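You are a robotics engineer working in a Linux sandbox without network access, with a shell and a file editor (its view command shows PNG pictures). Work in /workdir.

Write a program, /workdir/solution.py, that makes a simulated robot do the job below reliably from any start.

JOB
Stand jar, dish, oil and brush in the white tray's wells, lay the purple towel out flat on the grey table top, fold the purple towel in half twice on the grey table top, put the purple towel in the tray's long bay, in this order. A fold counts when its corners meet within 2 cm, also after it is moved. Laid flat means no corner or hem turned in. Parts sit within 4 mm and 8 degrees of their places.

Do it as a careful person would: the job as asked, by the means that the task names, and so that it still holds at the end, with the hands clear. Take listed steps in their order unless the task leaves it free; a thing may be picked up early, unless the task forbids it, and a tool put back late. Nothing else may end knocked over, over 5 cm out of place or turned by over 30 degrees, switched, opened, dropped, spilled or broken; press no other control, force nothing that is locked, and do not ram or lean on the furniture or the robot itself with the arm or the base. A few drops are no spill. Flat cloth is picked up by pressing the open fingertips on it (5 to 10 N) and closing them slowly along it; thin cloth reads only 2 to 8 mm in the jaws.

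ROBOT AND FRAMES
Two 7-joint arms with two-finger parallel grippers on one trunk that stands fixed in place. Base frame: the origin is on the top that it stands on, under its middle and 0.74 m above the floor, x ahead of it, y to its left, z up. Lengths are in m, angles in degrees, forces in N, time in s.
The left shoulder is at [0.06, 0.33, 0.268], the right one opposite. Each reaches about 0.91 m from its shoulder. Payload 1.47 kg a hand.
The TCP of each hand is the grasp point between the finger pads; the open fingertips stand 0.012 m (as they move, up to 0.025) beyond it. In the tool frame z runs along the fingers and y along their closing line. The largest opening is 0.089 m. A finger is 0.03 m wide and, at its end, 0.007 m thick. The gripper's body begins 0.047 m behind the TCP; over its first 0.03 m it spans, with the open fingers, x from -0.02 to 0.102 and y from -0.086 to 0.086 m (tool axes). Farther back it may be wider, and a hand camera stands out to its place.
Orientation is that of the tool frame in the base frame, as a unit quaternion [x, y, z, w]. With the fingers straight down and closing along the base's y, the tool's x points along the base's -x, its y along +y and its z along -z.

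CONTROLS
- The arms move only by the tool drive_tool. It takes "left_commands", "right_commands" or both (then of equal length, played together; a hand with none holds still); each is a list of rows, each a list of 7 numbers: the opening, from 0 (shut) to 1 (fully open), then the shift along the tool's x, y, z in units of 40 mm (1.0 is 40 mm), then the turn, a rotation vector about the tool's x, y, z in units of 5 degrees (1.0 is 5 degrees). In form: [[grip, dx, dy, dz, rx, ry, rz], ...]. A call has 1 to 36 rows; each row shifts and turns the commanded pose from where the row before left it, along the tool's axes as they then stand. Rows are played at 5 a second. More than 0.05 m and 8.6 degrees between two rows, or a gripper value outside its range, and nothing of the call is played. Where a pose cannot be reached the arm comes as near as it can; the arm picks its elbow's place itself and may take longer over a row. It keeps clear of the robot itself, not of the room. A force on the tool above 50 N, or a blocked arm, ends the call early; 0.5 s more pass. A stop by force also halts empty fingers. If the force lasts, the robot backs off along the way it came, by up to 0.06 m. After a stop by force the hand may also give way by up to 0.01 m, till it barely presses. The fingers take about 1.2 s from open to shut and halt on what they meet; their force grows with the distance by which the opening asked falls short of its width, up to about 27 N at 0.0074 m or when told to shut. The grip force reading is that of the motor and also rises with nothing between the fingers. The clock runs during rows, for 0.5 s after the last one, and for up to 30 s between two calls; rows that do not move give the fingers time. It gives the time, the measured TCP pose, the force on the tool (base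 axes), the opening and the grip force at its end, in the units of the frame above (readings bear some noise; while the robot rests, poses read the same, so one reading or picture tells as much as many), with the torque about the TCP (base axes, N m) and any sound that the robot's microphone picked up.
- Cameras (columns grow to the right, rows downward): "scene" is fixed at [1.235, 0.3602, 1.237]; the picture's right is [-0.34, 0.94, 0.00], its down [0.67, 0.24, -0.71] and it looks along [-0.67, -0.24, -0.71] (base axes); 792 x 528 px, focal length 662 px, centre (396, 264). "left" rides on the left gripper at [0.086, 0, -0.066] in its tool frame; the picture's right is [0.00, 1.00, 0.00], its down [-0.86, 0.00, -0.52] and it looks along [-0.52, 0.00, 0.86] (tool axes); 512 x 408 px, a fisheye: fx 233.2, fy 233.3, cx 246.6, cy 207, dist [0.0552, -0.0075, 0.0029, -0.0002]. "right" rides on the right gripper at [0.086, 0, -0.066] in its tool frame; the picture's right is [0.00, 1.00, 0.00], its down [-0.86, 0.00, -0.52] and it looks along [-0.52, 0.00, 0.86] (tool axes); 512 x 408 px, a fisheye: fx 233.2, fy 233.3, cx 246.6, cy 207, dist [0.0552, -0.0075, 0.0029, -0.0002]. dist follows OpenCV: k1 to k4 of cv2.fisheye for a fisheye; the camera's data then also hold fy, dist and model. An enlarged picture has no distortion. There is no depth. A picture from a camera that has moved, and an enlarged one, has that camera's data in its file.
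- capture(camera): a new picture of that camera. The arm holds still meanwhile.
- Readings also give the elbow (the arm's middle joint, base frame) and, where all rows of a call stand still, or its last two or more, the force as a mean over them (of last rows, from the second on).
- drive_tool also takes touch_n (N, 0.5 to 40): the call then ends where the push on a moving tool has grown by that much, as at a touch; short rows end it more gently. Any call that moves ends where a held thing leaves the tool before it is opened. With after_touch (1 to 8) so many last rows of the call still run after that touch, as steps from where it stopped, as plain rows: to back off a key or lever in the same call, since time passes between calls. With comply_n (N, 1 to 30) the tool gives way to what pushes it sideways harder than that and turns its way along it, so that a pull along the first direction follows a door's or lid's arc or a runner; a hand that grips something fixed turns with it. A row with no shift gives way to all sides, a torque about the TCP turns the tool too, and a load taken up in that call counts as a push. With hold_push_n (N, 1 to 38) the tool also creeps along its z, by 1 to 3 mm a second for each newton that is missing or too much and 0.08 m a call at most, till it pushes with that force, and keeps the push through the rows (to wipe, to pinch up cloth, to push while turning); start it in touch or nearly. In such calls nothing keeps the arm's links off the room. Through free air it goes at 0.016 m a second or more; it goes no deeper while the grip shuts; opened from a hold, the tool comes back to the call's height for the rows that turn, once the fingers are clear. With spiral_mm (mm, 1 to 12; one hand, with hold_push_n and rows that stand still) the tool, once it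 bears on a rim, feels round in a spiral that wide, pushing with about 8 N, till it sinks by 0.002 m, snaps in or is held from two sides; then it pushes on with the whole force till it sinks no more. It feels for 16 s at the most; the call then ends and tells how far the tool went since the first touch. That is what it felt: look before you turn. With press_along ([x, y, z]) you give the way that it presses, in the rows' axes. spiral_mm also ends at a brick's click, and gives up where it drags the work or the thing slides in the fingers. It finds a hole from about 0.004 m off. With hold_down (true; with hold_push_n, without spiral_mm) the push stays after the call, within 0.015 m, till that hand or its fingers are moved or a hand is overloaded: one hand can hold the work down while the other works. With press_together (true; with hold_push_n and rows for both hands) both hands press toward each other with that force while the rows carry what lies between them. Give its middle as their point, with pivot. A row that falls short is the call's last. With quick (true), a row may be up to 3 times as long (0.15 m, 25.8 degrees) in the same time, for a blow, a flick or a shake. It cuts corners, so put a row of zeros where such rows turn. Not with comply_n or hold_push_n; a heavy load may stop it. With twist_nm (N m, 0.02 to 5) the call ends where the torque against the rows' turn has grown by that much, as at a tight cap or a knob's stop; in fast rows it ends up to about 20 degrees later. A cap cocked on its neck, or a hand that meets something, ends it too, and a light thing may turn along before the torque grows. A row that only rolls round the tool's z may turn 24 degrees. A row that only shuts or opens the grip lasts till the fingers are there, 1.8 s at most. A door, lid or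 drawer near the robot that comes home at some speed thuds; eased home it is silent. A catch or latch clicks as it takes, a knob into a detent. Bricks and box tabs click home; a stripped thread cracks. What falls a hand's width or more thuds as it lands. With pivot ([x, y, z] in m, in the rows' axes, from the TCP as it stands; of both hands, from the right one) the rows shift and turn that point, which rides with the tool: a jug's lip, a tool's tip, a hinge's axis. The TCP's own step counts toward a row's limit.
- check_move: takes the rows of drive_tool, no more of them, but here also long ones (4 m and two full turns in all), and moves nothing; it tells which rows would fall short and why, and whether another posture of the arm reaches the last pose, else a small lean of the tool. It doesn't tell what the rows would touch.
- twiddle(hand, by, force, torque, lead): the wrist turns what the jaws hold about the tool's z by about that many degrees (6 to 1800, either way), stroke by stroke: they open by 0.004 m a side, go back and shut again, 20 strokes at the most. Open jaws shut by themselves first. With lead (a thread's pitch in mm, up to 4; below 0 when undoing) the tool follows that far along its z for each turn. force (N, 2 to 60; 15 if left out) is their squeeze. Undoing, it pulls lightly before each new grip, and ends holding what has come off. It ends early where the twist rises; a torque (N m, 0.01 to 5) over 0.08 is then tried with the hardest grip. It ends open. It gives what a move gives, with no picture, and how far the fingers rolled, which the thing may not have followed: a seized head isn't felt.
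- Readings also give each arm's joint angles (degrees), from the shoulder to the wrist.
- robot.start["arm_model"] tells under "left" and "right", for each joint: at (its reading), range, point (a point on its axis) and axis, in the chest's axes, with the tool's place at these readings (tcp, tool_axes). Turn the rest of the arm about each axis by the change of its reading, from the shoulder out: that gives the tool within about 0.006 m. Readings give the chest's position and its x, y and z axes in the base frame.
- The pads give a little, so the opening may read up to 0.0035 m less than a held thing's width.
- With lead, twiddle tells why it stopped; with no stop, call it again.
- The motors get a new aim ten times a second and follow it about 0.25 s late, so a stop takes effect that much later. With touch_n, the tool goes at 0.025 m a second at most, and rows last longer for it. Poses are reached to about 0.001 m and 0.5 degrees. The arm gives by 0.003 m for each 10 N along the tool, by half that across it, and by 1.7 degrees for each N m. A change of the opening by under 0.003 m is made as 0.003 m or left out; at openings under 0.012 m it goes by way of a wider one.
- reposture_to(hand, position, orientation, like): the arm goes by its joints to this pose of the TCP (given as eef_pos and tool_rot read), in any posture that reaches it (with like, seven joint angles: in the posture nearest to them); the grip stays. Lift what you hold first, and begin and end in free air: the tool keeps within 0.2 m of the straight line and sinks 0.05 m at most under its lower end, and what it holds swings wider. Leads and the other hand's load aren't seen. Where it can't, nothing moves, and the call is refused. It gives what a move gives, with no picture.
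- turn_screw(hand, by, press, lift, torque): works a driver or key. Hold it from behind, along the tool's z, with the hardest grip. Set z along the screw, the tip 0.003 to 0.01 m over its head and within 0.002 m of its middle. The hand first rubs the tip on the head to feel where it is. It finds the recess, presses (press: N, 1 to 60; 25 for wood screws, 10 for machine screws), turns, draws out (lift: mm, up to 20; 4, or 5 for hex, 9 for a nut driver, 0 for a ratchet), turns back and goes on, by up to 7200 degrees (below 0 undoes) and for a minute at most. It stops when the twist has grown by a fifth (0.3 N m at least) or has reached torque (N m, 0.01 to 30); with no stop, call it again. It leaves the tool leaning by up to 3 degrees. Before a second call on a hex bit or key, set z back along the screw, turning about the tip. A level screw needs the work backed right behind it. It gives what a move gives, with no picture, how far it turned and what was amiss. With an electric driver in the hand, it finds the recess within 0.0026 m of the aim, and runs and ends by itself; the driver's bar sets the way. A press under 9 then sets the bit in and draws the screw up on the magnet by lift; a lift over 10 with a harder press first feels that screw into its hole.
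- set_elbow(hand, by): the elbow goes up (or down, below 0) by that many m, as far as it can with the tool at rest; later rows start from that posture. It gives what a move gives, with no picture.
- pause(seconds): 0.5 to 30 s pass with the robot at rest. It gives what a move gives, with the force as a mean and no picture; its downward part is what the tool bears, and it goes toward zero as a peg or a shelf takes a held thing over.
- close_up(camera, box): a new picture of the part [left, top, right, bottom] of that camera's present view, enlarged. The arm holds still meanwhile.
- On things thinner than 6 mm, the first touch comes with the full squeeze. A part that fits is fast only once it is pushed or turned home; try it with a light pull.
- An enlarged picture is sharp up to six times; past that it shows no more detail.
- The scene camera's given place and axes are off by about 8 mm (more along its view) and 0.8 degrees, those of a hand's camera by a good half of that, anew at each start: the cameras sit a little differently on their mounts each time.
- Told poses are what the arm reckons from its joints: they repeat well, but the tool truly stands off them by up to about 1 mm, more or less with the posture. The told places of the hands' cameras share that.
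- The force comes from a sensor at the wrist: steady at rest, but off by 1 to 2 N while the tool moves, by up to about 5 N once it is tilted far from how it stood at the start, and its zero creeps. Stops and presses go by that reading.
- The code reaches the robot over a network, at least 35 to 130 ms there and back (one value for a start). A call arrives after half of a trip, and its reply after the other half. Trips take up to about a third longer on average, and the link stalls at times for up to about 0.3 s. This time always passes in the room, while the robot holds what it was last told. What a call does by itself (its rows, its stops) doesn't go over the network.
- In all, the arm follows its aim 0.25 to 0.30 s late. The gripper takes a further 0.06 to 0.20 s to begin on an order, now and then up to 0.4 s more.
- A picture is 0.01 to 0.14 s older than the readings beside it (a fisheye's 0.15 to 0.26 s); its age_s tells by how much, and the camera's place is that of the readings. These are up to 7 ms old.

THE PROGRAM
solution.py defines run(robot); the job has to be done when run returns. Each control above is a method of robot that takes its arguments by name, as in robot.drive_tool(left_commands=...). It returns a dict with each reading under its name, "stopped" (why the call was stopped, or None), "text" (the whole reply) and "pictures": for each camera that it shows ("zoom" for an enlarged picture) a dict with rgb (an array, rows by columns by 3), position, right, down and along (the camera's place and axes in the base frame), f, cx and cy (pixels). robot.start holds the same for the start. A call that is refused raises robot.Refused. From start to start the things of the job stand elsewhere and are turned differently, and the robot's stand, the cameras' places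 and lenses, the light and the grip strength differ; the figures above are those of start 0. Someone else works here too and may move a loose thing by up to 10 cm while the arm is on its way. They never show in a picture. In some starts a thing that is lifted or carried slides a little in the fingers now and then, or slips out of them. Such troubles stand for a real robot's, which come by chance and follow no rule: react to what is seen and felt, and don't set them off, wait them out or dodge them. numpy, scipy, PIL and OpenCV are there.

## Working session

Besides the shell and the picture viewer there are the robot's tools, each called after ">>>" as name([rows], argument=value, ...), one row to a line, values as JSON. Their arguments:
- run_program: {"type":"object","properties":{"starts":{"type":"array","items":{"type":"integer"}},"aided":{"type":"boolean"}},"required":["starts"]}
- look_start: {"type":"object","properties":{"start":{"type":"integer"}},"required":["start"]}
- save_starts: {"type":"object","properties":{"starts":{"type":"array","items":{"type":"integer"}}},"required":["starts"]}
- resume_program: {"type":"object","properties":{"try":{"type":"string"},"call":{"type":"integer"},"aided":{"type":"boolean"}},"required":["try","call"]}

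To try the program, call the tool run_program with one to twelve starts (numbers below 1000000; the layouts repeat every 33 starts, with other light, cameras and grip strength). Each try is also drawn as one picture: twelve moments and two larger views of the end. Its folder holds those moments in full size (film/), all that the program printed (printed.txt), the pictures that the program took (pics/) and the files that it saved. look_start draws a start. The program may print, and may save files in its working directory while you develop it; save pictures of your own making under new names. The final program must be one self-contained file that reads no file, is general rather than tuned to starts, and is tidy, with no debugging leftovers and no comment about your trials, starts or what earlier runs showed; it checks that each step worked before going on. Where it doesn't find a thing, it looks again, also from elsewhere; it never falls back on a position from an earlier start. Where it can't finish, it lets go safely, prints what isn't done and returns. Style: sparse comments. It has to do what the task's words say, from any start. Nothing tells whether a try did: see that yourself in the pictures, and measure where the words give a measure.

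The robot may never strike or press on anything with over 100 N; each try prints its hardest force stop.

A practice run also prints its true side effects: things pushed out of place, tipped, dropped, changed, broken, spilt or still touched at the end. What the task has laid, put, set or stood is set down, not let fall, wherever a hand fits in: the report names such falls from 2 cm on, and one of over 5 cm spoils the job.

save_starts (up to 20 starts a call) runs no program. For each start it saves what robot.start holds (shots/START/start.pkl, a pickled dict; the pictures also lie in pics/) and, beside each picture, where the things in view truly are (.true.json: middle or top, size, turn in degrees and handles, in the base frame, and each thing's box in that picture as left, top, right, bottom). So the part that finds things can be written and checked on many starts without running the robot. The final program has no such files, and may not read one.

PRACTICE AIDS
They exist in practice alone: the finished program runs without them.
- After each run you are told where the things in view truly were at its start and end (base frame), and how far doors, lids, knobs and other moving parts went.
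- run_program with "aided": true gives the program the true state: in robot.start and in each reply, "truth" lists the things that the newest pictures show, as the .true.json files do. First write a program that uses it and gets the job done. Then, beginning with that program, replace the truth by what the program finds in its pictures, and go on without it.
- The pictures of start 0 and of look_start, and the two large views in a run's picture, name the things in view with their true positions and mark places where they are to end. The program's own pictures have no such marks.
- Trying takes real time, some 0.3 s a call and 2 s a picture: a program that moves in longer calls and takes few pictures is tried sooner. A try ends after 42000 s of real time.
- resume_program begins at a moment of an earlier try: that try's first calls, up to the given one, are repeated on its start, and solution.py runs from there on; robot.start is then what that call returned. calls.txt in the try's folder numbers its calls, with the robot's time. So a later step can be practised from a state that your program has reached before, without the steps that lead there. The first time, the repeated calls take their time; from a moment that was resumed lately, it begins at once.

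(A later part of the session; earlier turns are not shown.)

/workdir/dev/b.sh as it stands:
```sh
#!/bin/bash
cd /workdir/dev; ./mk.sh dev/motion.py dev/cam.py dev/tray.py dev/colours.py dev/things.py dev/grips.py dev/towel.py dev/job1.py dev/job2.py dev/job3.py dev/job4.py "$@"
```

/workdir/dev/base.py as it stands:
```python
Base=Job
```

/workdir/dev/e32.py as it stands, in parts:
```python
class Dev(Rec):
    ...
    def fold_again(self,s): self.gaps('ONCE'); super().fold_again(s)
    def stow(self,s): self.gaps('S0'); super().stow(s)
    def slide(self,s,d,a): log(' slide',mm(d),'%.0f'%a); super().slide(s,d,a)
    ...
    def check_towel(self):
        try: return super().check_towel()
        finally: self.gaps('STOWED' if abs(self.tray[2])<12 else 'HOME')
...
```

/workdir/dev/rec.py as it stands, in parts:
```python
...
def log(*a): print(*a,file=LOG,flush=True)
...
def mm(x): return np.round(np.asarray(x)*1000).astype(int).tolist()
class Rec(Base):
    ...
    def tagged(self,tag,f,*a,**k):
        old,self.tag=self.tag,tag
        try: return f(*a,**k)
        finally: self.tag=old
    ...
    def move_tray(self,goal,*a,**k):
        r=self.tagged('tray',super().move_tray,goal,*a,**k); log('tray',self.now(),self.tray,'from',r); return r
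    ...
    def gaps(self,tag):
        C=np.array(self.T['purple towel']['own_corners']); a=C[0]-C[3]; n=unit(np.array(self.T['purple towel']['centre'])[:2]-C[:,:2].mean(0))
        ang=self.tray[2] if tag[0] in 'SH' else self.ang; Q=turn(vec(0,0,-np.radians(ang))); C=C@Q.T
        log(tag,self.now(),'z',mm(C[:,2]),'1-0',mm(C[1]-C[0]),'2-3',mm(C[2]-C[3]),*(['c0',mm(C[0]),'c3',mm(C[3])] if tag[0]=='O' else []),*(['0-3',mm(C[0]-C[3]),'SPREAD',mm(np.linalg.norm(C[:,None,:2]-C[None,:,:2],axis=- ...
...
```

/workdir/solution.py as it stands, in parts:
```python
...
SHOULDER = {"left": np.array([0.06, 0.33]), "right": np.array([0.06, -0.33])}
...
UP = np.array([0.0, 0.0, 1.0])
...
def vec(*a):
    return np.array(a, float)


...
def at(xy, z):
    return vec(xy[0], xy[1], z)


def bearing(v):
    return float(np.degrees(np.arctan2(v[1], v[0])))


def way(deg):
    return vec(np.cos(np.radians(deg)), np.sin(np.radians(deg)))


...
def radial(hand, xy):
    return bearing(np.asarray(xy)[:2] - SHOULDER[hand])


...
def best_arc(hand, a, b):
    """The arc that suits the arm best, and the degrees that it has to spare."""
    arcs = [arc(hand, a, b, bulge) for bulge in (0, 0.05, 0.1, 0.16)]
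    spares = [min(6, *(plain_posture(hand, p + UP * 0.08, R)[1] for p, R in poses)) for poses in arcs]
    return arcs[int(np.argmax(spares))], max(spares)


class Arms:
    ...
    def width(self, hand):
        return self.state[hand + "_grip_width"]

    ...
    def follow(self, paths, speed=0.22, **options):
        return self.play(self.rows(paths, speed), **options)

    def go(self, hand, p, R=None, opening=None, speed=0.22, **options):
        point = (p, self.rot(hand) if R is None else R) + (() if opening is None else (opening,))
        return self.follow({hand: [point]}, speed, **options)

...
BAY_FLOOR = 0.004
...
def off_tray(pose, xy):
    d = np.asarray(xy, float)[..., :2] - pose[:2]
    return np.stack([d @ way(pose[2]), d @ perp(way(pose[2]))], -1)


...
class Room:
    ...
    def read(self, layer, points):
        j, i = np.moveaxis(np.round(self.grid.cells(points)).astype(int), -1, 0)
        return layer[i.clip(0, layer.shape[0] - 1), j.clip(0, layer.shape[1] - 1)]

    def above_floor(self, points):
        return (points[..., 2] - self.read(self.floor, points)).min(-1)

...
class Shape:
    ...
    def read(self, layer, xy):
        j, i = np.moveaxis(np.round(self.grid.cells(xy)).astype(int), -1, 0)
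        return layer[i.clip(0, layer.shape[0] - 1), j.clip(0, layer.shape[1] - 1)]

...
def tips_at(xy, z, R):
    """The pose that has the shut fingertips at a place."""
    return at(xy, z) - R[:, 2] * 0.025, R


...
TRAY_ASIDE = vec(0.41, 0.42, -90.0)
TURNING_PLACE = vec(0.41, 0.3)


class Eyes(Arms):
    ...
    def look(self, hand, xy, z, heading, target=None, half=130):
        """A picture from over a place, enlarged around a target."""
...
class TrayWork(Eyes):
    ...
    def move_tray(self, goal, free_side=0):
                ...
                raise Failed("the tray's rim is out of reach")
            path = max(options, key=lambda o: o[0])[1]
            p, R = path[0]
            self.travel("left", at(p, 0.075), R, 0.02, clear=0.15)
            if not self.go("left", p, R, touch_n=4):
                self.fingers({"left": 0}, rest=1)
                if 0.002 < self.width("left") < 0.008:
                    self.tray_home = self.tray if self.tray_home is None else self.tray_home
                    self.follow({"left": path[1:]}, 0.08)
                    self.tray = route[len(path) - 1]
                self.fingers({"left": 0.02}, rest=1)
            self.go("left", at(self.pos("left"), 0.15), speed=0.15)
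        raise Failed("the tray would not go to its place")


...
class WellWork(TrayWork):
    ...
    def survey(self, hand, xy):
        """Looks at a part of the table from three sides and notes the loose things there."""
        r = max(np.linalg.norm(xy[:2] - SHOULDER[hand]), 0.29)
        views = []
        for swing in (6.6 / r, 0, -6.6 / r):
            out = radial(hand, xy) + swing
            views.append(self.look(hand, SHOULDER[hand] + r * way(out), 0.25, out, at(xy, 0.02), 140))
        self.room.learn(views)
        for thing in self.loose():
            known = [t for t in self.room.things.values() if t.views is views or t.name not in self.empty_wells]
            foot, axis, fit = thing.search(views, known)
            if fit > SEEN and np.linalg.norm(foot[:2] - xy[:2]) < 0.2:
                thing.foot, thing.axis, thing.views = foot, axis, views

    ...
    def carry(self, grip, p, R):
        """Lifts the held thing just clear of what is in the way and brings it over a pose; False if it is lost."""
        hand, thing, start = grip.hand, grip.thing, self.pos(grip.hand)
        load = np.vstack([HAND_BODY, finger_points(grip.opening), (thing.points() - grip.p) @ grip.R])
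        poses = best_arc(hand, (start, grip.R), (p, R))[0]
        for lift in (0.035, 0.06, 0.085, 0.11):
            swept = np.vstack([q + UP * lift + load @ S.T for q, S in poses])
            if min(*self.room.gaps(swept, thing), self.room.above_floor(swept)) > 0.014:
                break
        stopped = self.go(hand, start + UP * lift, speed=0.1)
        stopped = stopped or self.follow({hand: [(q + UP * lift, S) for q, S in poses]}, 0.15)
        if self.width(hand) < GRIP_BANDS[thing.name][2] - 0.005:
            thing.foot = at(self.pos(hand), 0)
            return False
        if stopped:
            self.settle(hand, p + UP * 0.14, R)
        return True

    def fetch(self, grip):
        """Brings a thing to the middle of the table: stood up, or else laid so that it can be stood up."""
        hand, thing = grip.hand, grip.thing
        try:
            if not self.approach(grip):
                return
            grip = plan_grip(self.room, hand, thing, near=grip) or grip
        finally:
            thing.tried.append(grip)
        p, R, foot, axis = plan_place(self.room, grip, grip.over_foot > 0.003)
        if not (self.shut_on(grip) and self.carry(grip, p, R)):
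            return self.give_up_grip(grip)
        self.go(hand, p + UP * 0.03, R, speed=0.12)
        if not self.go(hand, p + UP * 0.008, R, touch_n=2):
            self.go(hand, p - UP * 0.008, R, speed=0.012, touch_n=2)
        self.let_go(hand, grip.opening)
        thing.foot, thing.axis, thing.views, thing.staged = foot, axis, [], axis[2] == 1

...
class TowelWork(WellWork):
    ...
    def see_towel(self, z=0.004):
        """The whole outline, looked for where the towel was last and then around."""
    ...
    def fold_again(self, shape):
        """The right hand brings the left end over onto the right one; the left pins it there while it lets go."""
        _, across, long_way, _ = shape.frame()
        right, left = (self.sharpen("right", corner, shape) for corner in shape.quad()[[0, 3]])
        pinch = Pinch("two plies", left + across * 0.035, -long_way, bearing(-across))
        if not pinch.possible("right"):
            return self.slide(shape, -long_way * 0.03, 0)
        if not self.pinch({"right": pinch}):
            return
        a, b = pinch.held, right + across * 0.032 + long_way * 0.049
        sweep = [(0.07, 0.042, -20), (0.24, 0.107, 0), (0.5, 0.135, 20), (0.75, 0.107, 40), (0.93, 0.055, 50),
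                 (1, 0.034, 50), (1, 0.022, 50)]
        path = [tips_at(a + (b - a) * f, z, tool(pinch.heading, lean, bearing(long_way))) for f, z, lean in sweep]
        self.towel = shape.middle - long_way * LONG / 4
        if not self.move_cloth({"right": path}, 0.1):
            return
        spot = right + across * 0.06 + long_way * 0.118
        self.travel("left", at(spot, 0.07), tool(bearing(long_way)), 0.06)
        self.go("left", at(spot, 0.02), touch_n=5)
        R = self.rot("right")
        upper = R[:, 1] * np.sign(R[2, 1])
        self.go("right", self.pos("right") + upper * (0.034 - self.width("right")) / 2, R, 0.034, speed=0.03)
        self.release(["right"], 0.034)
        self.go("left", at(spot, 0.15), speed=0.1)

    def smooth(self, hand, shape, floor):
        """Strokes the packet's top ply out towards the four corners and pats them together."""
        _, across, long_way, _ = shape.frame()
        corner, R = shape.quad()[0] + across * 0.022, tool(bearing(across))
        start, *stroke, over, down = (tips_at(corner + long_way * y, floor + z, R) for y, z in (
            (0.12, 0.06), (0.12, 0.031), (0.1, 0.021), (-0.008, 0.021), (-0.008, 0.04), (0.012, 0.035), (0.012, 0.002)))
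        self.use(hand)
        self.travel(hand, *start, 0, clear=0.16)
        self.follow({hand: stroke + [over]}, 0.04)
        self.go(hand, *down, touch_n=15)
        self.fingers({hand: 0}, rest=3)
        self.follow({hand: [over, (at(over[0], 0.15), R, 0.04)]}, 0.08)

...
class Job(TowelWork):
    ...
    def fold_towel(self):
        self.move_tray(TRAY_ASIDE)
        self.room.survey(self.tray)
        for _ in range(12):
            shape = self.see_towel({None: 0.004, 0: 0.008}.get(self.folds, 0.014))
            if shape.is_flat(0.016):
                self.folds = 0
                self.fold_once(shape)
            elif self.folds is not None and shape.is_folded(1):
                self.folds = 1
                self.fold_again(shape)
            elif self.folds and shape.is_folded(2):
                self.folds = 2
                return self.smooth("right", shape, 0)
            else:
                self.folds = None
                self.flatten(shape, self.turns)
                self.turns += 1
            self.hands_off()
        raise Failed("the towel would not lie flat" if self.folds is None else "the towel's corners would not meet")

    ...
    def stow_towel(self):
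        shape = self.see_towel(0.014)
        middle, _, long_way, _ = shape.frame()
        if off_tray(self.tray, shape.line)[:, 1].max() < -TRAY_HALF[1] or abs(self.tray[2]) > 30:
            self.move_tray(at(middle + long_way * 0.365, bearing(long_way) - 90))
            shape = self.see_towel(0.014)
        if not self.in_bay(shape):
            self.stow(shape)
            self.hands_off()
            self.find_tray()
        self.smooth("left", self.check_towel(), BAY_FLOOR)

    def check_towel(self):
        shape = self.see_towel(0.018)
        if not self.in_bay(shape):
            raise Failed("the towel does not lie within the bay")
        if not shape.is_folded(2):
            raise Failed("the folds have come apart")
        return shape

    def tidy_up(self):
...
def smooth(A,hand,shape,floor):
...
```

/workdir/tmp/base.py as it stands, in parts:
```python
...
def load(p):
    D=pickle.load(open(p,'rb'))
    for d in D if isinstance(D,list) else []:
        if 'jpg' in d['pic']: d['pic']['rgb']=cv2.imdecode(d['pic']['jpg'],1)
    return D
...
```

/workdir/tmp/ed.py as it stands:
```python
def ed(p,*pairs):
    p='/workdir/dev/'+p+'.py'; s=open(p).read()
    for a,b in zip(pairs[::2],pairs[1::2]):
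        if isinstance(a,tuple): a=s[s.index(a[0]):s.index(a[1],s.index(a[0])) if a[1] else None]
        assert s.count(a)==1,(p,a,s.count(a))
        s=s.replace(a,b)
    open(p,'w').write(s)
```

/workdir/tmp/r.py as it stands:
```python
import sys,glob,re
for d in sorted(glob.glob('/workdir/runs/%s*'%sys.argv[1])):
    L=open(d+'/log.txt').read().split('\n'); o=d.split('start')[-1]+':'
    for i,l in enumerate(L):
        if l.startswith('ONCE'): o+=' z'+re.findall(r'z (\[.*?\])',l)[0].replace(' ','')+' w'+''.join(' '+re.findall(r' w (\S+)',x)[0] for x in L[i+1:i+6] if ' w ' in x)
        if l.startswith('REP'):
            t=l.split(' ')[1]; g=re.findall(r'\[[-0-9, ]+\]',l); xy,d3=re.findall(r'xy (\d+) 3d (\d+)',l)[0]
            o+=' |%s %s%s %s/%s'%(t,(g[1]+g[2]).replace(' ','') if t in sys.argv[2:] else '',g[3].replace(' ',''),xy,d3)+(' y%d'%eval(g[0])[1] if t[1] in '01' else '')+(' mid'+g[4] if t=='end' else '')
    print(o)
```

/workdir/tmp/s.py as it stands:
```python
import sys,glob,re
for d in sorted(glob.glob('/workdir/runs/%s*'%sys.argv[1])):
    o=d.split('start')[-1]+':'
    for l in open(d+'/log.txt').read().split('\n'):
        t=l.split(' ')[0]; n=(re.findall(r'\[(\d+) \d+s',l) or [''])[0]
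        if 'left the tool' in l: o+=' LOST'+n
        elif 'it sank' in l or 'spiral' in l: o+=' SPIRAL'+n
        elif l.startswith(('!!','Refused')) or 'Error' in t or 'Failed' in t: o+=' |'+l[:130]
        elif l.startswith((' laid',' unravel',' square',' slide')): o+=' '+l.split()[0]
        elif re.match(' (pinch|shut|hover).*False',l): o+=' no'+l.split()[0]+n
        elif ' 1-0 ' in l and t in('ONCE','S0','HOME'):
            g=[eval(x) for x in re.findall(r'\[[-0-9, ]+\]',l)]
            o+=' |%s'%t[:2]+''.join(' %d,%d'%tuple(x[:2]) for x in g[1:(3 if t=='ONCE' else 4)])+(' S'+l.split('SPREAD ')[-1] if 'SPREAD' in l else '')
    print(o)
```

View /workdir/tmp/zz.png

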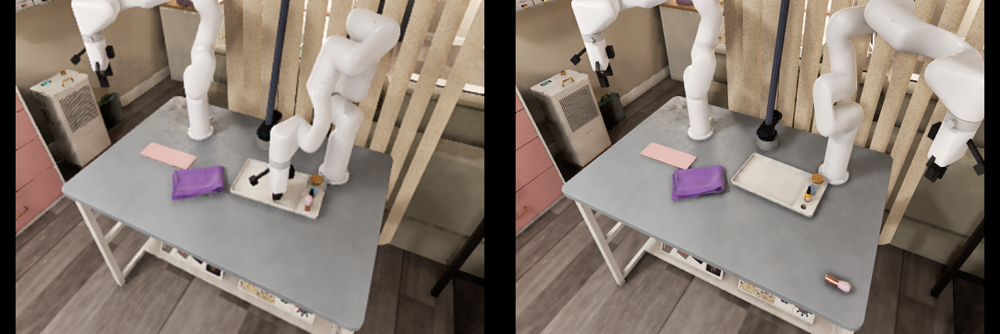

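```bash
cd /workdir && grep -ln "def carry" dev/job[1-5].py; grep -ln "def move_tray" dev/job[1-5].py; python3 - <<'E'
exec(open('/workdir/tmp/ed.py').read())
ed('job3',('    def smooth(self','    def stow(self'),'',
'''the left pins it there while it lets go."""''','''the left pins it while it lets go and smooths it."""''',
'''        self.release(["right"], 0.034)
        self.go("left", at(spot, 0.15), speed=0.1)''','''        self.release(["right"], 0.034)
        stroke = [(*tips_at(right + across * 0.024 + long_way * y, z, R), 0)
                  for y, z in ((0.0, 0.1), (0.072, 0.055), (0.07, 0.025), (-0.012, 0.025))]
        self.follow({"right": stroke[:2]}, 0.1)
        self.follow({"right": stroke[2:]}, 0.04)
        self.release(["right"], 0.02)
        self.go("left", at(spot, 0.15), speed=0.1)''')
ed('job4','return self.smooth("right", shape, 0)','return','self.smooth("left", self.check_towel(), BAY_FLOOR)','self.check_towel()','''come apart")
        return shape
''','''come apart")
''','''            self.move_tray(at(middle + long_way * 0.365, bearing(long_way) - 90))
''','''            ahead = np.clip(bearing(long_way), 82, 98)
            self.move_tray(at(np.clip(middle + long_way * 0.105 + way(ahead) * 0.26, *TRAY_ROOM), ahead - 90))
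''')
ed('job1','''TURNING_PLACE = vec(0.41, 0.3)
''','''TURNING_PLACE = vec(0.41, 0.3)
TRAY_ROOM = (vec(0.32, 0.24), vec(0.48, 0.38))  # clear of the left arm's base and the table's edges
''','''self.follow({"left": path[1:]}, 0.08)''','''self.follow({"left": path[1:]}, 0.08, touch_n=12)''')
ed('job2',('        poses = best_arc(hand, (start, grip.R)','        if self.width(hand) < GRIP'),'''        poses = [(start, grip.R)] + best_arc(hand, (start, grip.R), (p, R))[0]
        lifts = []
        for q, S in poses:
            for lift in np.arange(0.02, 0.115, 0.01):
                swept = q + UP * lift + load @ S.T
                if min(*self.room.gaps(swept, thing), self.room.above_floor(swept)) > 0.014:
                    break
            lifts.append(lift)
        path = [(q + UP * lift, S) for (q, S), lift in zip(poses, ndimage.maximum_filter1d(lifts, 3))]
        stopped = self.follow({hand: path[:1]}, 0.1) or self.follow({hand: path[1:]}, 0.15)
''','self.go(hand, p + UP * 0.03, R, speed=0.12)','self.go(hand, p + UP * 0.02, R, speed=0.12)',
'''        views = []
        for swing in (6.6 / r, 0, -6.6 / r):
            out = radial(hand, xy) + swing
            views.append(self.look(hand, SHOULDER[hand] + r * way(out), 0.25, out, at(xy, 0.02), 140))
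''','''        swing, inward = 6.6 / r, -np.sign(SHOULDER[hand][1])
        middle = inward * min(inward * radial(hand, xy), 82 - swing)
        views = [self.look(hand, SHOULDER[hand] + r * way(out), 0.25, out, at(xy, 0.02), 140)
                 for out in (middle + swing, middle, middle - swing)]
''')
E
cat > dev/v.py <<'E'
ITEMS=True; LIMIT=2500
def vary(A,k): A.k=k
def _rep(A,tag):
    A.tagged('mark',A.call,'close_up',camera='scene',box=[200,200,620,480]); t=A.T['purple towel']
    C=np.array(t['own_corners'])
    if tag=='r0' or not hasattr(A,'order'): A.order=np.argsort(C[:,2])
    C=C[A.order]; D=C[:,None]-C[None]
    log('REP',tag,mm(C[0]),mm(C[1:]-C[0]),'xy',mm(np.linalg.norm(D[...,:2],axis=-1).max()),'3d',mm(np.linalg.norm(D,axis=-1).max()),'mid',mm(off_tray(A.tray,np.array(t['centre']))-(0,-0.036)))
_rl=Dev.release
def release(A,hands,opening):
    _rl(A,hands,opening)
    if opening in (0.034,0.02): _rep(A,'r0' if opening==0.034 else 'r1')
Dev.release=release
_ft=Dev.fold_towel
def fold_towel(A):
    _ft(A); _rep(A,'r2')
    if ASKEW and A.k%2:
        g=np.random.default_rng(A.k); A.slide(A.see_towel(0.014),0.09*way(g.uniform(0,360)),g.choice([-1,1])*g.uniform(15,35)); _rep(A,'mv')
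Dev.fold_towel=fold_towel
_wd=Dev.tidy_up
def tidy_up(A): _wd(A); _rep(A,'end')
Dev.tidy_up=tidy_up
ASKEW=True
E
dev/b.sh dev/base.py dev/rec.py dev/e32.py dev/v.py; python3 -m pyflakes solution.py 2>/dev/null | head -5
```

```text
dev/job2.py
dev/job1.py
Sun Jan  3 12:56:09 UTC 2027
```

>>> run_program(starts=[11,22,17,6,20,21,23,24,25,26], aided=true)

```text
start 11: the program ran to its end; ended at 1182 s after 645 calls; force stops 0; side effects: none; picture: runs/070_start11/film.png
truly, at the start (base frame, m): manicure tray middle [0.339, 0.3, 0.009], turned -110.0 degrees; hand cream jar middle [0.287, -0.246, 0.025], turned -173.0 degrees; dappen dish middle [0.237, -0.384, 0.021], turned -84.0 degrees; cuticle oil bottle middle [0.174, -0.322, 0.013], turned 94.0 degrees; dust brush middle [0.267, -0.531, 0.012], turned 13.0 degrees; purple towel middle [0.468, -0.441, 0.022], its own corners [[0.39, -0.364, 0.027], [0.596, -0.411, 0.004], [0.463, -0.554, 0.003], [0.468, -0.365, 0.007]], 27% lying open; grey table top top [0.225, -0.05, 0.0], turned 90.0 degrees; tray's long bay top [0.305, 0.312, 0.004], turned -110.0 degrees; care board middle [0.272, -0.368, 0.003], turned 91.0 degrees
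truly, at the end (base frame, m): manicure tray middle [0.338, 0.301, 0.009], turned -110.0 degrees; hand cream jar middle [0.485, 0.319, 0.023], turned 98.0 degrees; dappen dish middle [0.468, 0.266, 0.019], turned -174.0 degrees; cuticle oil bottle middle [0.454, 0.223, 0.042], turned -66.0 degrees; dust brush middle [0.44, 0.186, 0.042], turned -19.0 degrees; purple towel middle [0.3, 0.309, 0.016], its own corners [[0.225, 0.399, 0.027], [0.216, 0.397, 0.021], [0.219, 0.399, 0.013], [0.226, 0.399, 0.007]], 27% lying open; grey table top top [0.225, -0.05, 0.0], turned 90.0 degrees; tray's long bay top [0.304, 0.314, 0.004], turned -110.0 degrees; care board middle [0.272, -0.368, 0.003], turned 91.0 degrees

start 22: the program ran to its end; ended at 1031 s after 586 calls; force stops 0; side effects: none; picture: runs/070_start22/film.png
truly, at the start (base frame, m): manicure tray middle [0.338, 0.302, 0.009], turned 4.0 degrees; hand cream jar middle [0.259, -0.338, 0.025], turned 126.0 degrees; dappen dish middle [0.215, -0.422, 0.018], turned -176.0 degrees; cuticle oil bottle middle [0.377, -0.452, 0.015], turned 94.0 degrees; dust brush middle [0.268, -0.475, 0.044], turned 0.0 degrees; purple towel middle [0.479, -0.397, 0.022], its own corners [[0.394, -0.327, 0.027], [0.604, -0.355, 0.004], [0.485, -0.51, 0.003], [0.471, -0.321, 0.007]], 27% lying open; grey table top top [0.225, -0.05, 0.0], turned 90.0 degrees; tray's long bay top [0.34, 0.267, 0.004], turned 4.0 degrees
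truly, at the end (base frame, m): manicure tray middle [0.337, 0.303, 0.009], turned 4.0 degrees; hand cream jar middle [0.264, 0.432, 0.023], turned 131.0 degrees; dappen dish middle [0.32, 0.437, 0.019], turned -174.0 degrees; cuticle oil bottle middle [0.365, 0.441, 0.042], turned 79.0 degrees; dust brush middle [0.405, 0.443, 0.042], turned 4.0 degrees; purple towel middle [0.347, 0.269, 0.016], its own corners [[0.293, 0.167, 0.028], [0.3, 0.16, 0.023], [0.295, 0.16, 0.014], [0.292, 0.163, 0.007]], 27% lying open; grey table top top [0.225, -0.05, 0.0], turned 90.0 degrees; tray's long bay top [0.339, 0.267, 0.004], turned 4.0 degrees; care board middle [0.279, -0.353, 0.003], turned 84.0 degrees

start 17: the program ran to its end; ended at 984 s after 536 calls; force stops 0; side effects: none; picture: runs/070_start17/film.png
truly, at the start (base frame, m): manicure tray middle [0.388, 0.267, 0.009], turned -119.0 degrees; hand cream jar middle [0.237, -0.25, 0.025], turned 165.0 degrees; dappen dish middle [0.213, -0.384, 0.02], turned -5.0 degrees; cuticle oil bottle middle [0.353, -0.345, 0.013], turned -89.0 degrees; dust brush middle [0.349, -0.274, 0.012], turned -91.0 degrees; purple towel middle [0.475, -0.387, 0.022], its own corners [[0.388, -0.32, 0.025], [0.597, -0.339, 0.004], [0.486, -0.499, 0.003], [0.466, -0.314, 0.006]], 27% lying open; grey table top top [0.225, -0.05, 0.0], turned 90.0 degrees; tray's long bay top [0.356, 0.285, 0.004], turned -119.0 degrees; care board middle [0.265, -0.37, 0.003], turned 90.0 degrees
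truly, at the end (base frame, m): manicure tray middle [0.387, 0.267, 0.009], turned -118.0 degrees; hand cream jar middle [0.535, 0.26, 0.023], turned 47.0 degrees; dappen dish middle [0.509, 0.211, 0.019], turned -119.0 degrees; cuticle oil bottle middle [0.488, 0.172, 0.042], turned 47.0 degrees; dust brush middle [0.469, 0.136, 0.042], turned 92.0 degrees; purple towel middle [0.356, 0.281, 0.016], its own corners [[0.305, 0.385, 0.025], [0.296, 0.387, 0.02], [0.298, 0.385, 0.013], [0.303, 0.385, 0.007]], 27% lying open; grey table top top [0.225, -0.05, 0.0], turned 90.0 degrees; tray's long bay top [0.355, 0.283, 0.004], turned -118.0 degrees; care board middle [0.265, -0.37, 0.003], turned 90.0 degrees

start 6: the program ran to its end; ended at 1439 s after 783 calls; force stops 0; side effects: none; picture: runs/070_start6/film.png
truly, at the start (base frame, m): manicure tray middle [0.351, 0.305, 0.009], turned -156.0 degrees; hand cream jar middle [0.309, -0.33, 0.023], turned -167.0 degrees; dappen dish middle [0.208, -0.439, 0.019], turned -94.0 degrees; cuticle oil bottle middle [0.221, -0.29, 0.044], turned -7.0 degrees; dust brush middle [0.263, -0.44, 0.044], turned 95.0 degrees; purple towel middle [0.478, -0.366, 0.022], its own corners [[0.41, -0.28, 0.027], [0.609, -0.349, 0.004], [0.462, -0.478, 0.003], [0.486, -0.29, 0.007]], 27% lying open; grey table top top [0.225, -0.05, 0.0], turned 90.0 degrees; tray's long bay top [0.336, 0.338, 0.004], turned -156.0 degrees
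truly, at the end (base frame, m): manicure tray middle [0.351, 0.305, 0.009], turned -156.0 degrees; hand cream jar middle [0.465, 0.209, 0.023], turned 74.0 degrees; dappen dish middle [0.415, 0.185, 0.019], turned 102.0 degrees; cuticle oil bottle middle [0.372, 0.168, 0.042], turned -178.0 degrees; dust brush middle [0.335, 0.15, 0.042], turned -52.0 degrees; purple towel middle [0.331, 0.333, 0.016], its own corners [[0.358, 0.454, 0.012], [0.35, 0.444, 0.027], [0.35, 0.449, 0.007], [0.34, 0.455, 0.01]], 28% lying open; grey table top top [0.225, -0.05, 0.0], turned 90.0 degrees; tray's long bay top [0.336, 0.337, 0.004], turned -156.0 degrees; care board middle [0.254, -0.345, 0.003], turned 95.0 degrees

start 20: the program ran to its end; ended at 1155 s after 627 calls; force stops 0; side effects: none; picture: runs/070_start20/film.png
truly, at the start (base frame, m): manicure tray middle [0.399, 0.369, 0.009], turned -176.0 degrees; hand cream jar middle [0.32, -0.243, 0.024], turned -9.0 degrees; dappen dish middle [0.213, -0.476, 0.019], turned 121.0 degrees; cuticle oil bottle middle [0.286, -0.333, 0.044], turned 114.0 degrees; dust brush middle [0.181, -0.337, 0.012], turned -92.0 degrees; purple towel middle [0.476, -0.339, 0.022], its own corners [[0.389, -0.272, 0.027], [0.599, -0.291, 0.004], [0.487, -0.451, 0.003], [0.466, -0.263, 0.007]], 27% lying open; grey table top top [0.225, -0.05, 0.0], turned 90.0 degrees; tray's long bay top [0.397, 0.405, 0.004], turned -176.0 degrees; care board middle [0.263, -0.345, 0.003], turned 87.0 degrees
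truly, at the end (base frame, m): manicure tray middle [0.402, 0.371, 0.009], turned -176.0 degrees; hand cream jar middle [0.477, 0.243, 0.023], turned 169.0 degrees; dappen dish middle [0.422, 0.237, 0.019], turned -35.0 degrees; cuticle oil bottle middle [0.377, 0.234, 0.042], turned -28.0 degrees; dust brush middle [0.337, 0.231, 0.042], turned 94.0 degrees; purple towel middle [0.395, 0.402, 0.016], its own corners [[0.449, 0.508, 0.026], [0.442, 0.515, 0.02], [0.443, 0.51, 0.014], [0.449, 0.504, 0.007]], 27% lying open; grey table top top [0.225, -0.05, 0.0], turned 90.0 degrees; tray's long bay top [0.399, 0.407, 0.004], turned -176.0 degrees; care board middle [0.263, -0.345, 0.003], turned 87.0 degrees

start 21: the program ran to its end; ended at 985 s after 549 calls; force stops 0; side effects: none; picture: runs/070_start21/film.png
truly, at the start (base frame, m): manicure tray middle [0.347, 0.269, 0.009], turned -161.0 degrees; hand cream jar middle [0.224, -0.236, 0.023], turned -57.0 degrees; dappen dish middle [0.293, -0.352, 0.021], turned 108.0 degrees; cuticle oil bottle middle [0.233, -0.357, 0.044], turned -163.0 degrees; dust brush middle [0.232, -0.412, 0.044], turned -8.0 degrees; purple towel middle [0.465, -0.403, 0.022], its own corners [[0.414, -0.306, 0.027], [0.597, -0.412, 0.004], [0.428, -0.51, 0.003], [0.487, -0.33, 0.007]], 27% lying open; grey table top top [0.225, -0.05, 0.0], turned 90.0 degrees; tray's long bay top [0.335, 0.303, 0.004], turned -161.0 degrees
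truly, at the end (base frame, m): manicure tray middle [0.347, 0.268, 0.009], turned -161.0 degrees; hand cream jar middle [0.453, 0.164, 0.023], turned 158.0 degrees; dappen dish middle [0.399, 0.146, 0.019], turned -40.0 degrees; cuticle oil bottle middle [0.357, 0.132, 0.042], turned 34.0 degrees; dust brush middle [0.318, 0.115, 0.042], turned 178.0 degrees; purple towel middle [0.327, 0.303, 0.016], its own corners [[0.354, 0.416, 0.027], [0.349, 0.422, 0.02], [0.342, 0.423, 0.013], [0.348, 0.419, 0.007]], 28% lying open; grey table top top [0.225, -0.05, 0.0], turned 90.0 degrees; tray's long bay top [0.335, 0.302, 0.004], turned -161.0 degrees; care board middle [0.267, -0.374, 0.003], turned 89.0 degrees

start 23: the program ran to its end; ended at 1650 s after 875 calls; force stops 0; side effects: none; picture: runs/070_start23/film.png
truly, at the start (base frame, m): manicure tray middle [0.336, 0.333, 0.009], turned -133.0 degrees; hand cream jar middle [0.214, -0.5, 0.024], turned 14.0 degrees; dappen dish middle [0.262, -0.411, 0.021], turned 94.0 degrees; cuticle oil bottle middle [0.354, -0.372, 0.014], turned 106.0 degrees; dust brush middle [0.314, -0.533, 0.013], turned -176.0 degrees; purple towel middle [0.467, -0.36, 0.022], its own corners [[0.369, -0.312, 0.028], [0.578, -0.29, 0.004], [0.5, -0.469, 0.003], [0.442, -0.289, 0.006]], 27% lying open; grey table top top [0.225, -0.05, 0.0], turned 90.0 degrees; tray's long bay top [0.31, 0.358, 0.004], turned -133.0 degrees
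truly, at the end (base frame, m): manicure tray middle [0.337, 0.331, 0.009], turned -134.0 degrees; hand cream jar middle [0.479, 0.283, 0.023], turned -145.0 degrees; dappen dish middle [0.44, 0.243, 0.019], turned -19.0 degrees; cuticle oil bottle middle [0.409, 0.213, 0.042], turned 10.0 degrees; dust brush middle [0.381, 0.182, 0.042], turned 56.0 degrees; purple towel middle [0.309, 0.357, 0.016], its own corners [[0.294, 0.48, 0.017], [0.293, 0.461, 0.032], [0.288, 0.474, 0.007], [0.285, 0.479, 0.013]], 28% lying open; grey table top top [0.225, -0.05, 0.0], turned 90.0 degrees; tray's long bay top [0.311, 0.355, 0.004], turned -134.0 degrees; care board middle [0.259, -0.372, 0.003], turned 94.0 degrees

start 24: the program ran to its end; ended at 2503 s after 1346 calls; force stops 0; side effects: none; picture: runs/070_start24/film.png
truly, at the start (base frame, m): manicure tray middle [0.437, 0.32, 0.009], turned -153.0 degrees; hand cream jar middle [0.212, -0.28, 0.024], turned -122.0 degrees; dappen dish middle [0.282, -0.425, 0.021], turned -115.0 degrees; cuticle oil bottle middle [0.173, -0.387, 0.013], turned 91.0 degrees; dust brush middle [0.179, -0.439, 0.012], turned -102.0 degrees; purple towel middle [0.444, -0.346, 0.022], its own corners [[0.348, -0.293, 0.027], [0.559, -0.282, 0.004], [0.471, -0.456, 0.003], [0.422, -0.273, 0.007]], 27% lying open; grey table top top [0.225, -0.05, 0.0], turned 90.0 degrees; tray's long bay top [0.42, 0.352, 0.004], turned -153.0 degrees; care board middle [0.265, -0.37, 0.003], turned 90.0 degrees
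truly, at the end (base frame, m): manicure tray middle [0.399, 0.259, 0.009], turned 0.0 degrees; hand cream jar middle [0.333, 0.392, 0.023], turned -113.0 degrees; dappen dish middle [0.45, -0.037, 0.018], turned -180.0 degrees; cuticle oil bottle middle [0.173, -0.387, 0.013], turned 91.0 degrees; dust brush middle [0.179, -0.439, 0.012], turned -102.0 degrees; purple towel middle [0.444, -0.346, 0.022], its own corners [[0.348, -0.293, 0.027], [0.559, -0.282, 0.004], [0.471, -0.456, 0.003], [0.422, -0.273, 0.007]], 27% lying open; grey table top top [0.225, -0.05, 0.0], turned 90.0 degrees; tray's long bay top [0.4, 0.223, 0.004], turned 0.0 degrees; care board middle [0.265, -0.37, 0.003], turned 90.0 degrees
EXC t')
                                      ^^^^^^^^^^^^^^^^^^^^^^^^^^^^^^^^
RuntimeError: time limit

start 25: the program ran to its end; ended at 1118 s after 615 calls; force stops 0; side effects: none; picture: runs/070_start25/film.png
truly, at the start (base frame, m): manicure tray middle [0.416, 0.28, 0.009], turned 171.0 degrees; hand cream jar middle [0.251, -0.285, 0.025], turned 9.0 degrees; dappen dish middle [0.299, -0.411, 0.021], turned 173.0 degrees; cuticle oil bottle middle [0.3, -0.36, 0.044], turned 114.0 degrees; dust brush middle [0.239, -0.44, 0.044], turned 107.0 degrees; purple towel middle [0.478, -0.41, 0.022], its own corners [[0.393, -0.341, 0.027], [0.603, -0.366, 0.004], [0.486, -0.523, 0.003], [0.47, -0.334, 0.007]], 27% lying open; grey table top top [0.225, -0.05, 0.0], turned 90.0 degrees; tray's long bay top [0.422, 0.315, 0.004], turned 171.0 degrees; care board middle [0.273, -0.373, 0.003], turned 90.0 degrees
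truly, at the end (base frame, m): manicure tray middle [0.417, 0.28, 0.009], turned 171.0 degrees; hand cream jar middle [0.459, 0.137, 0.023], turned -171.0 degrees; dappen dish middle [0.404, 0.145, 0.019], turned 3.0 degrees; cuticle oil bottle middle [0.359, 0.152, 0.042], turned -72.0 degrees; dust brush middle [0.321, 0.16, 0.042], turned -84.0 degrees; purple towel middle [0.417, 0.312, 0.016], its own corners [[0.492, 0.401, 0.027], [0.491, 0.408, 0.021], [0.488, 0.407, 0.013], [0.492, 0.399, 0.007]], 27% lying open; grey table top top [0.225, -0.05, 0.0], turned 90.0 degrees; tray's long bay top [0.422, 0.316, 0.004], turned 171.0 degrees; care board middle [0.273, -0.373, 0.003], turned 90.0 degrees

start 26: the program ran to its end; ended at 1120 s after 617 calls; force stops 0; side effects: none; picture: runs/070_start26/film.png
truly, at the start (base frame, m): manicure tray middle [0.39, 0.304, 0.009], turned 139.0 degrees; hand cream jar middle [0.249, -0.253, 0.025], turned -79.0 degrees; dappen dish middle [0.293, -0.378, 0.021], turned 63.0 degrees; cuticle oil bottle middle [0.226, -0.328, 0.044], turned -93.0 degrees; dust brush middle [0.232, -0.462, 0.044], turned 169.0 degrees; purple towel middle [0.482, -0.296, 0.022], its own corners [[0.407, -0.216, 0.027], [0.611, -0.27, 0.004], [0.474, -0.409, 0.003], [0.484, -0.22, 0.007]], 27% lying open; grey table top top [0.225, -0.05, 0.0], turned 90.0 degrees; tray's long bay top [0.413, 0.331, 0.004], turned 139.0 degrees; care board middle [0.254, -0.372, 0.003], turned 90.0 degrees
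truly, at the end (base frame, m): manicure tray middle [0.39, 0.303, 0.009], turned 139.0 degrees; hand cream jar middle [0.351, 0.159, 0.023], turned 44.0 degrees; dappen dish middle [0.309, 0.195, 0.019], turned -165.0 degrees; cuticle oil bottle middle [0.274, 0.224, 0.042], turned 17.0 degrees; dust brush middle [0.244, 0.25, 0.042], turned -58.0 degrees; purple towel middle [0.41, 0.333, 0.016], its own corners [[0.519, 0.363, 0.026], [0.526, 0.378, 0.018], [0.52, 0.379, 0.013], [0.52, 0.373, 0.007]], 28% lying open; grey table top top [0.225, -0.05, 0.0], turned 90.0 degrees; tray's long bay top [0.414, 0.33, 0.004], turned 139.0 degrees; care board middle [0.254, -0.372, 0.003], turned 90.0 degrees
```

```bash
cd /workdir && python3 tmp/r.py 070; python3 tmp/s.py 070 | cut -c1-170
```

```text
11: z[3,9,14,3] w 12.0/6 10.8/2 |r0 [3,-5,24] 9/25 y-184 |r1 [2,-7,20] 10/21 y-184 |r2 [3,-7,20] 10/21 |mv [1,-6,20] 10/21 |end [-1,0,20] 10/20 mid[7, -2]
17: z[4,9,15,3] w 11.5/7 10.4/3 |r0 [2,-4,23] 8/23 y-208 |r1 [2,-5,20] 7/21 y-209 |r2 [2,-5,20] 7/21 |end [2,0,18] 9/18 mid[2, 2]
20: z[3,9,14,3] w 11.5/7 10.0/3 |r0 [2,-7,23] 13/24 y-187 |r1 [1,-8,21] 13/22 y-187 |r2 [1,-8,21] 13/22 |mv [-3,-7,20] 12/21 |end [0,4,19] 13/19 mid[4, 5]
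21: z[3,9,16,3] w 9.7/11 10.3/2 |r0 [-3,-3,22] 8/22 y-210 |r1 [-2,-3,20] 8/20 y-211 |r2 [-4,-2,20] 9/20 |end [6,-3,20] 14/21 mid[7, -5]
22: z[3,9,14,3] w 11.5/6 10.4/3 |r0 [4,0,24] 8/24 y-190 |r1 [3,-1,22] 7/22 y-190 |r2 [3,-1,22] 7/22 |end [1,4,21] 10/21 mid[7, 3]
23: z[16,3,4,15] w 11.2/7 9.2/4 |r0 [10,9,28] 21/31 y-191 |r1 [10,7,25] 20/28 y-191 |r2 [10,7,25] 20/28 |end [5,-13,25] 20/29 mid[0, -2]
24:
25: z[3,9,14,3] w 10.2/4 9.9/3 |r0 [0,-3,21] 10/21 y-191 |r1 [0,-4,20] 9/20 y-192 |r2 [0,-4,20] 9/20 |mv [2,-4,20] 10/20 |end [0,2,20] 9/20 mid[4, 5]
26: z[3,22,14,3] w 12.8/15 12.3/9 |r0 [-4,5,22] 14/23 y-183 |r1 [-3,0,20] 10/20 y-183 |r2 [-3,0,20] 10/20 |mv [-3,-1,20] 10/20 |end [-1,-10,19] 17/21 mid[6, 1]
6: z[3,9,14,3] w 12.9/11 10.6/1 |r0 [98,-191,16] 217/217 y2 |r1 [100,-192,12] 216/217 y2 z[17,6,4,6] w 11.2/9 9.6/4 |r0 [9,1,23] 15/25 y-180 |r1 [9,0,21] 15/23 y-180 |r2 [8,0,22] 14/23 |end [0,-5,20] 18/23 mid[7, 1]
11: LOST91 LOST204 slide laid square |ON -1,-12 2,-9 slide |S0 1,-5 -4,-9 -2,-3 S9 |HO 5,-8 2,-7 0,-1 S10
17: slide laid |ON -3,-11 3,-6 |S0 -1,-2 2,-6 2,-5 S7 |HO 2,-9 2,-4 -1,2 S9
20: LOST104 slide laid |ON 1,-12 6,-8 slide |S0 2,-5 1,-10 -2,-7 S12 |HO 6,-7 6,-6 0,-4 S13
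21: slide laid |ON -2,-13 5,-7 |S0 1,-3 3,-7 -4,-2 S9 |HO 3,-7 4,-6 -5,5 S14
22: noshut82 slide slide laid |ON 0,-11 4,-6 |S0 3,-3 2,-6 3,-1 S7
23: noshut64 LOST86 LOST118 slide laid slide LOST468 laid LOST489 laid LOST511 laid slide laid laid unravel laid LOST643 laid laid |!! failed [707 1368s 49m] fold_towel t
24: noshut64 LOST112 LOST144 LOST166 LOST268 noshut298 noshut331 noshut363 noshut395 noshut427 noshut459 noshut491 noshut523 noshut555 noshut587 noshut619 noshut651 noshu
25: noshut86 slide slide laid |ON -4,-14 4,-10 slide |S0 2,-2 7,-7 1,-4 S10 |HO 2,-7 5,-7 0,-2 S9
26: slide slide laid square |ON 0,-12 3,-7 slide |S0 3,-9 3,-7 -3,-1 S10 |HO 4,-16 4,-5 -6,8 S17
6: noshut86 slide slide laid |ON -1,-8 0,-2 slide LOST491 laid laid laid |ON 12,8 -7,6 |S0 13,6 -6,7 -11,1 S14 |HO 11,6 -7,10 -16,8 S18
```

```bash
cd /workdir; sed -n '4,52p' runs/070_start24/log.txt | sed 's/; the commanded.*//; s/ j \[.*//; s/| oil.*//; s/, /,/g' | cut -c1-130; python3 - <<'E'
import pickle,cv2,numpy as np
D=pickle.load(open('/workdir/runs/070_start24/views.pkl','rb'))
c=[d for d in D if 270<d['n']<300 and d['tag'] in('items','hover')][:4]
print([t for t in c[0]['truth'] if 'dish' in t['name']])
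cv2.imwrite('/workdir/tmp/zz.png',np.hstack([cv2.resize(cv2.imdecode(d['pic']['jpg'],1)[156:356,156:356],(250,250)) for d in c])[...,::-1])
E
```

```text
survey [57 124s 3m] [ 0.26 -0.38] | jar e[-1,0,1] tilt 15/13 0.67 | dish e[-2,0,3] tilt 0/0 0.84 
 hover True jar e[-1,0,1] tilt 16/13 0.86
 shut [64 140s 3m] right jar False w 0.0 sc 29 hd -2 lean -29 pitch -45 dz -0.1
survey [77 154s 4m] [ 0.2108 -0.2804] | jar e[-3,0,1] tilt 0/0 0.76 | dish e[-4,-2,0] tilt 0/0 0.57 
 hover True jar e[-2,-1,1] tilt 0/0 0.84
 shut [84 168s 4m] right jar True w 49.9 sc 31 hd 43 lean -29 pitch -29 dz 0.4
 carried True [404,-16,31] hd 42 miss [0,1,20]
wells [99 194s 5m] [0.3985 0.26   0.1885] empty ['jar','dish','oil','brush']
 hover True jar e[0,-1,0] tilt 0/0 0.84
!! [112 222s 5m] drive_tool stopped in row 5 (left hand): the held thing left the tool
 carried False [333,393,45] hd 0 miss [96,-319,37]
survey [125 239s 5m] [0.4291 0.0742] | jar e[-2,1,0] tilt 0/0 0.74 | dish e[-4,-2,0] tilt 0/0 0.57 
wells [131 250s 6m] [0.3984 0.2599 0.2068] empty ['jar','dish','oil','brush']
 hover True jar e[-1,0,0] tilt 0/0 0.80
!! [144 279s 6m] drive_tool stopped in row 7 (left hand): the held thing left the tool
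 carried False [333,393,45] hd 0 miss [104,-263,35]
survey [157 296s 6m] [0.4368 0.1295] | jar e[-1,3,2] tilt 98/90 0.43 | dish e[-4,-2,0] tilt 0/0 0.57 
 hover True jar e[-1,2,2] tilt 95/90 0.45
 shut [164 313s 7m] left jar True w 49.3 sc 30 hd 90 lean 64 pitch -31 dz 0.5
!! [166 317s 7m] drive_tool stopped in row 8 (left hand): the held thing left the tool
 carried False [442,-13,33] hd 77 miss [-6,34,37]
survey [180 340s 7m] [0.4351 0.002 ] | jar e[-1,1,2] tilt 95/90 0.45 | dish e[-4,-2,0] tilt 0/0 0.57 
 hover True jar e[-1,0,1] tilt 93/90 0.83
 shut [187 357s 8m] right jar True w 49.9 sc 28 hd -100 lean -35 pitch 58 dz -0.2
 carried True [439,-45,30] hd -85 miss [0,0,20]
wells [203 385s 8m] [0.3984 0.2598 0.2092] empty ['jar','dish','oil','brush']
 hover True jar e[0,0,0] tilt 0/0 0.84
 agrees 0.81
wells [231 438s 9m] [0.3983 0.26   0.2373] empty ['dish','oil','brush'] | jar e[0,1,0] tilt 0/0
 hover True dish e[-3,-2,0] tilt 0/0 0.87
 shut [240 457s 9m] right dish True w 35.7 sc 30 hd 16 lean -15 pitch -15 dz 0.0
 carried True [435,-61,31] hd 15 miss [-2,0,20]
wells [255 483s 9m] [0.3983 0.2599 0.2499] empty ['dish','oil','brush'] | jar e[0,1,0] tilt 0/0
 hover True dish e[0,-1,0] tilt 0/0 0.72
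!! [268 513s 10m] drive_tool stopped in row 9 (left hand): the held thing left the tool
 carried False [389,393,46] hd 0 miss [97,-279,37]
survey [281 528s 10m] [0.4858 0.1142] | dish e[-1,0,-2] tilt 0/90 0.71 
wells [287 538s 10m] [0.3984 0.2597 0.2273] empty ['dish','oil','brush'] | jar e[0,0,0] tilt 0/0
 hover True dish e[0,-1,-2] tilt 0/90 0.81
 shut [298 565s 11m] left dish False w 29.5 sc 0 hd 0 lean 0 pitch 0 dz -0.0
survey [312 586s 11m] [0.4977 0.0421] | dish e[-2,-3,-2] tilt 0/90 0.71 
wells [320 601s 11m] [0.3985 0.2599 0.2587] empty ['dish','oil','brush'] | jar e[0,1,0] tilt 0/0
 hover True dish e[-1,-3,-2] tilt 0/90 0.79
 shut [331 627s 12m] left dish False w 29.5 sc 0 hd 0 lean 0 pitch 0 dz -0.4
survey [344 646s 12m] [0.4965 0.0394] | dish e[-2,-3,-1] tilt 0/83 0.69 
wells [352 661s 12m] [0.3986 0.26   0.2604] empty ['dish','oil','brush'] | jar e[0,1,0] tilt 0/0
 hover True dish e[-1,-3,-1] tilt 0/83 0.73
 shut [363 686s 12m] left dish False w 30.1 sc 0 hd 0 lean 0 pitch 0 dz -0.1
survey [376 706s 13m] [0.4892 0.0398] | dish e[-2,-2,-2] tilt 0/90 0.72 
[{'name': 'dappen dish', 'centre': [0.498, 0.043, 0.018], 'size': [0.036, 0.036, 0.03], 'yaw': -175.0, 'tilt': 90, 'foot_top_z': [-0.006, 0.042]}]
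```

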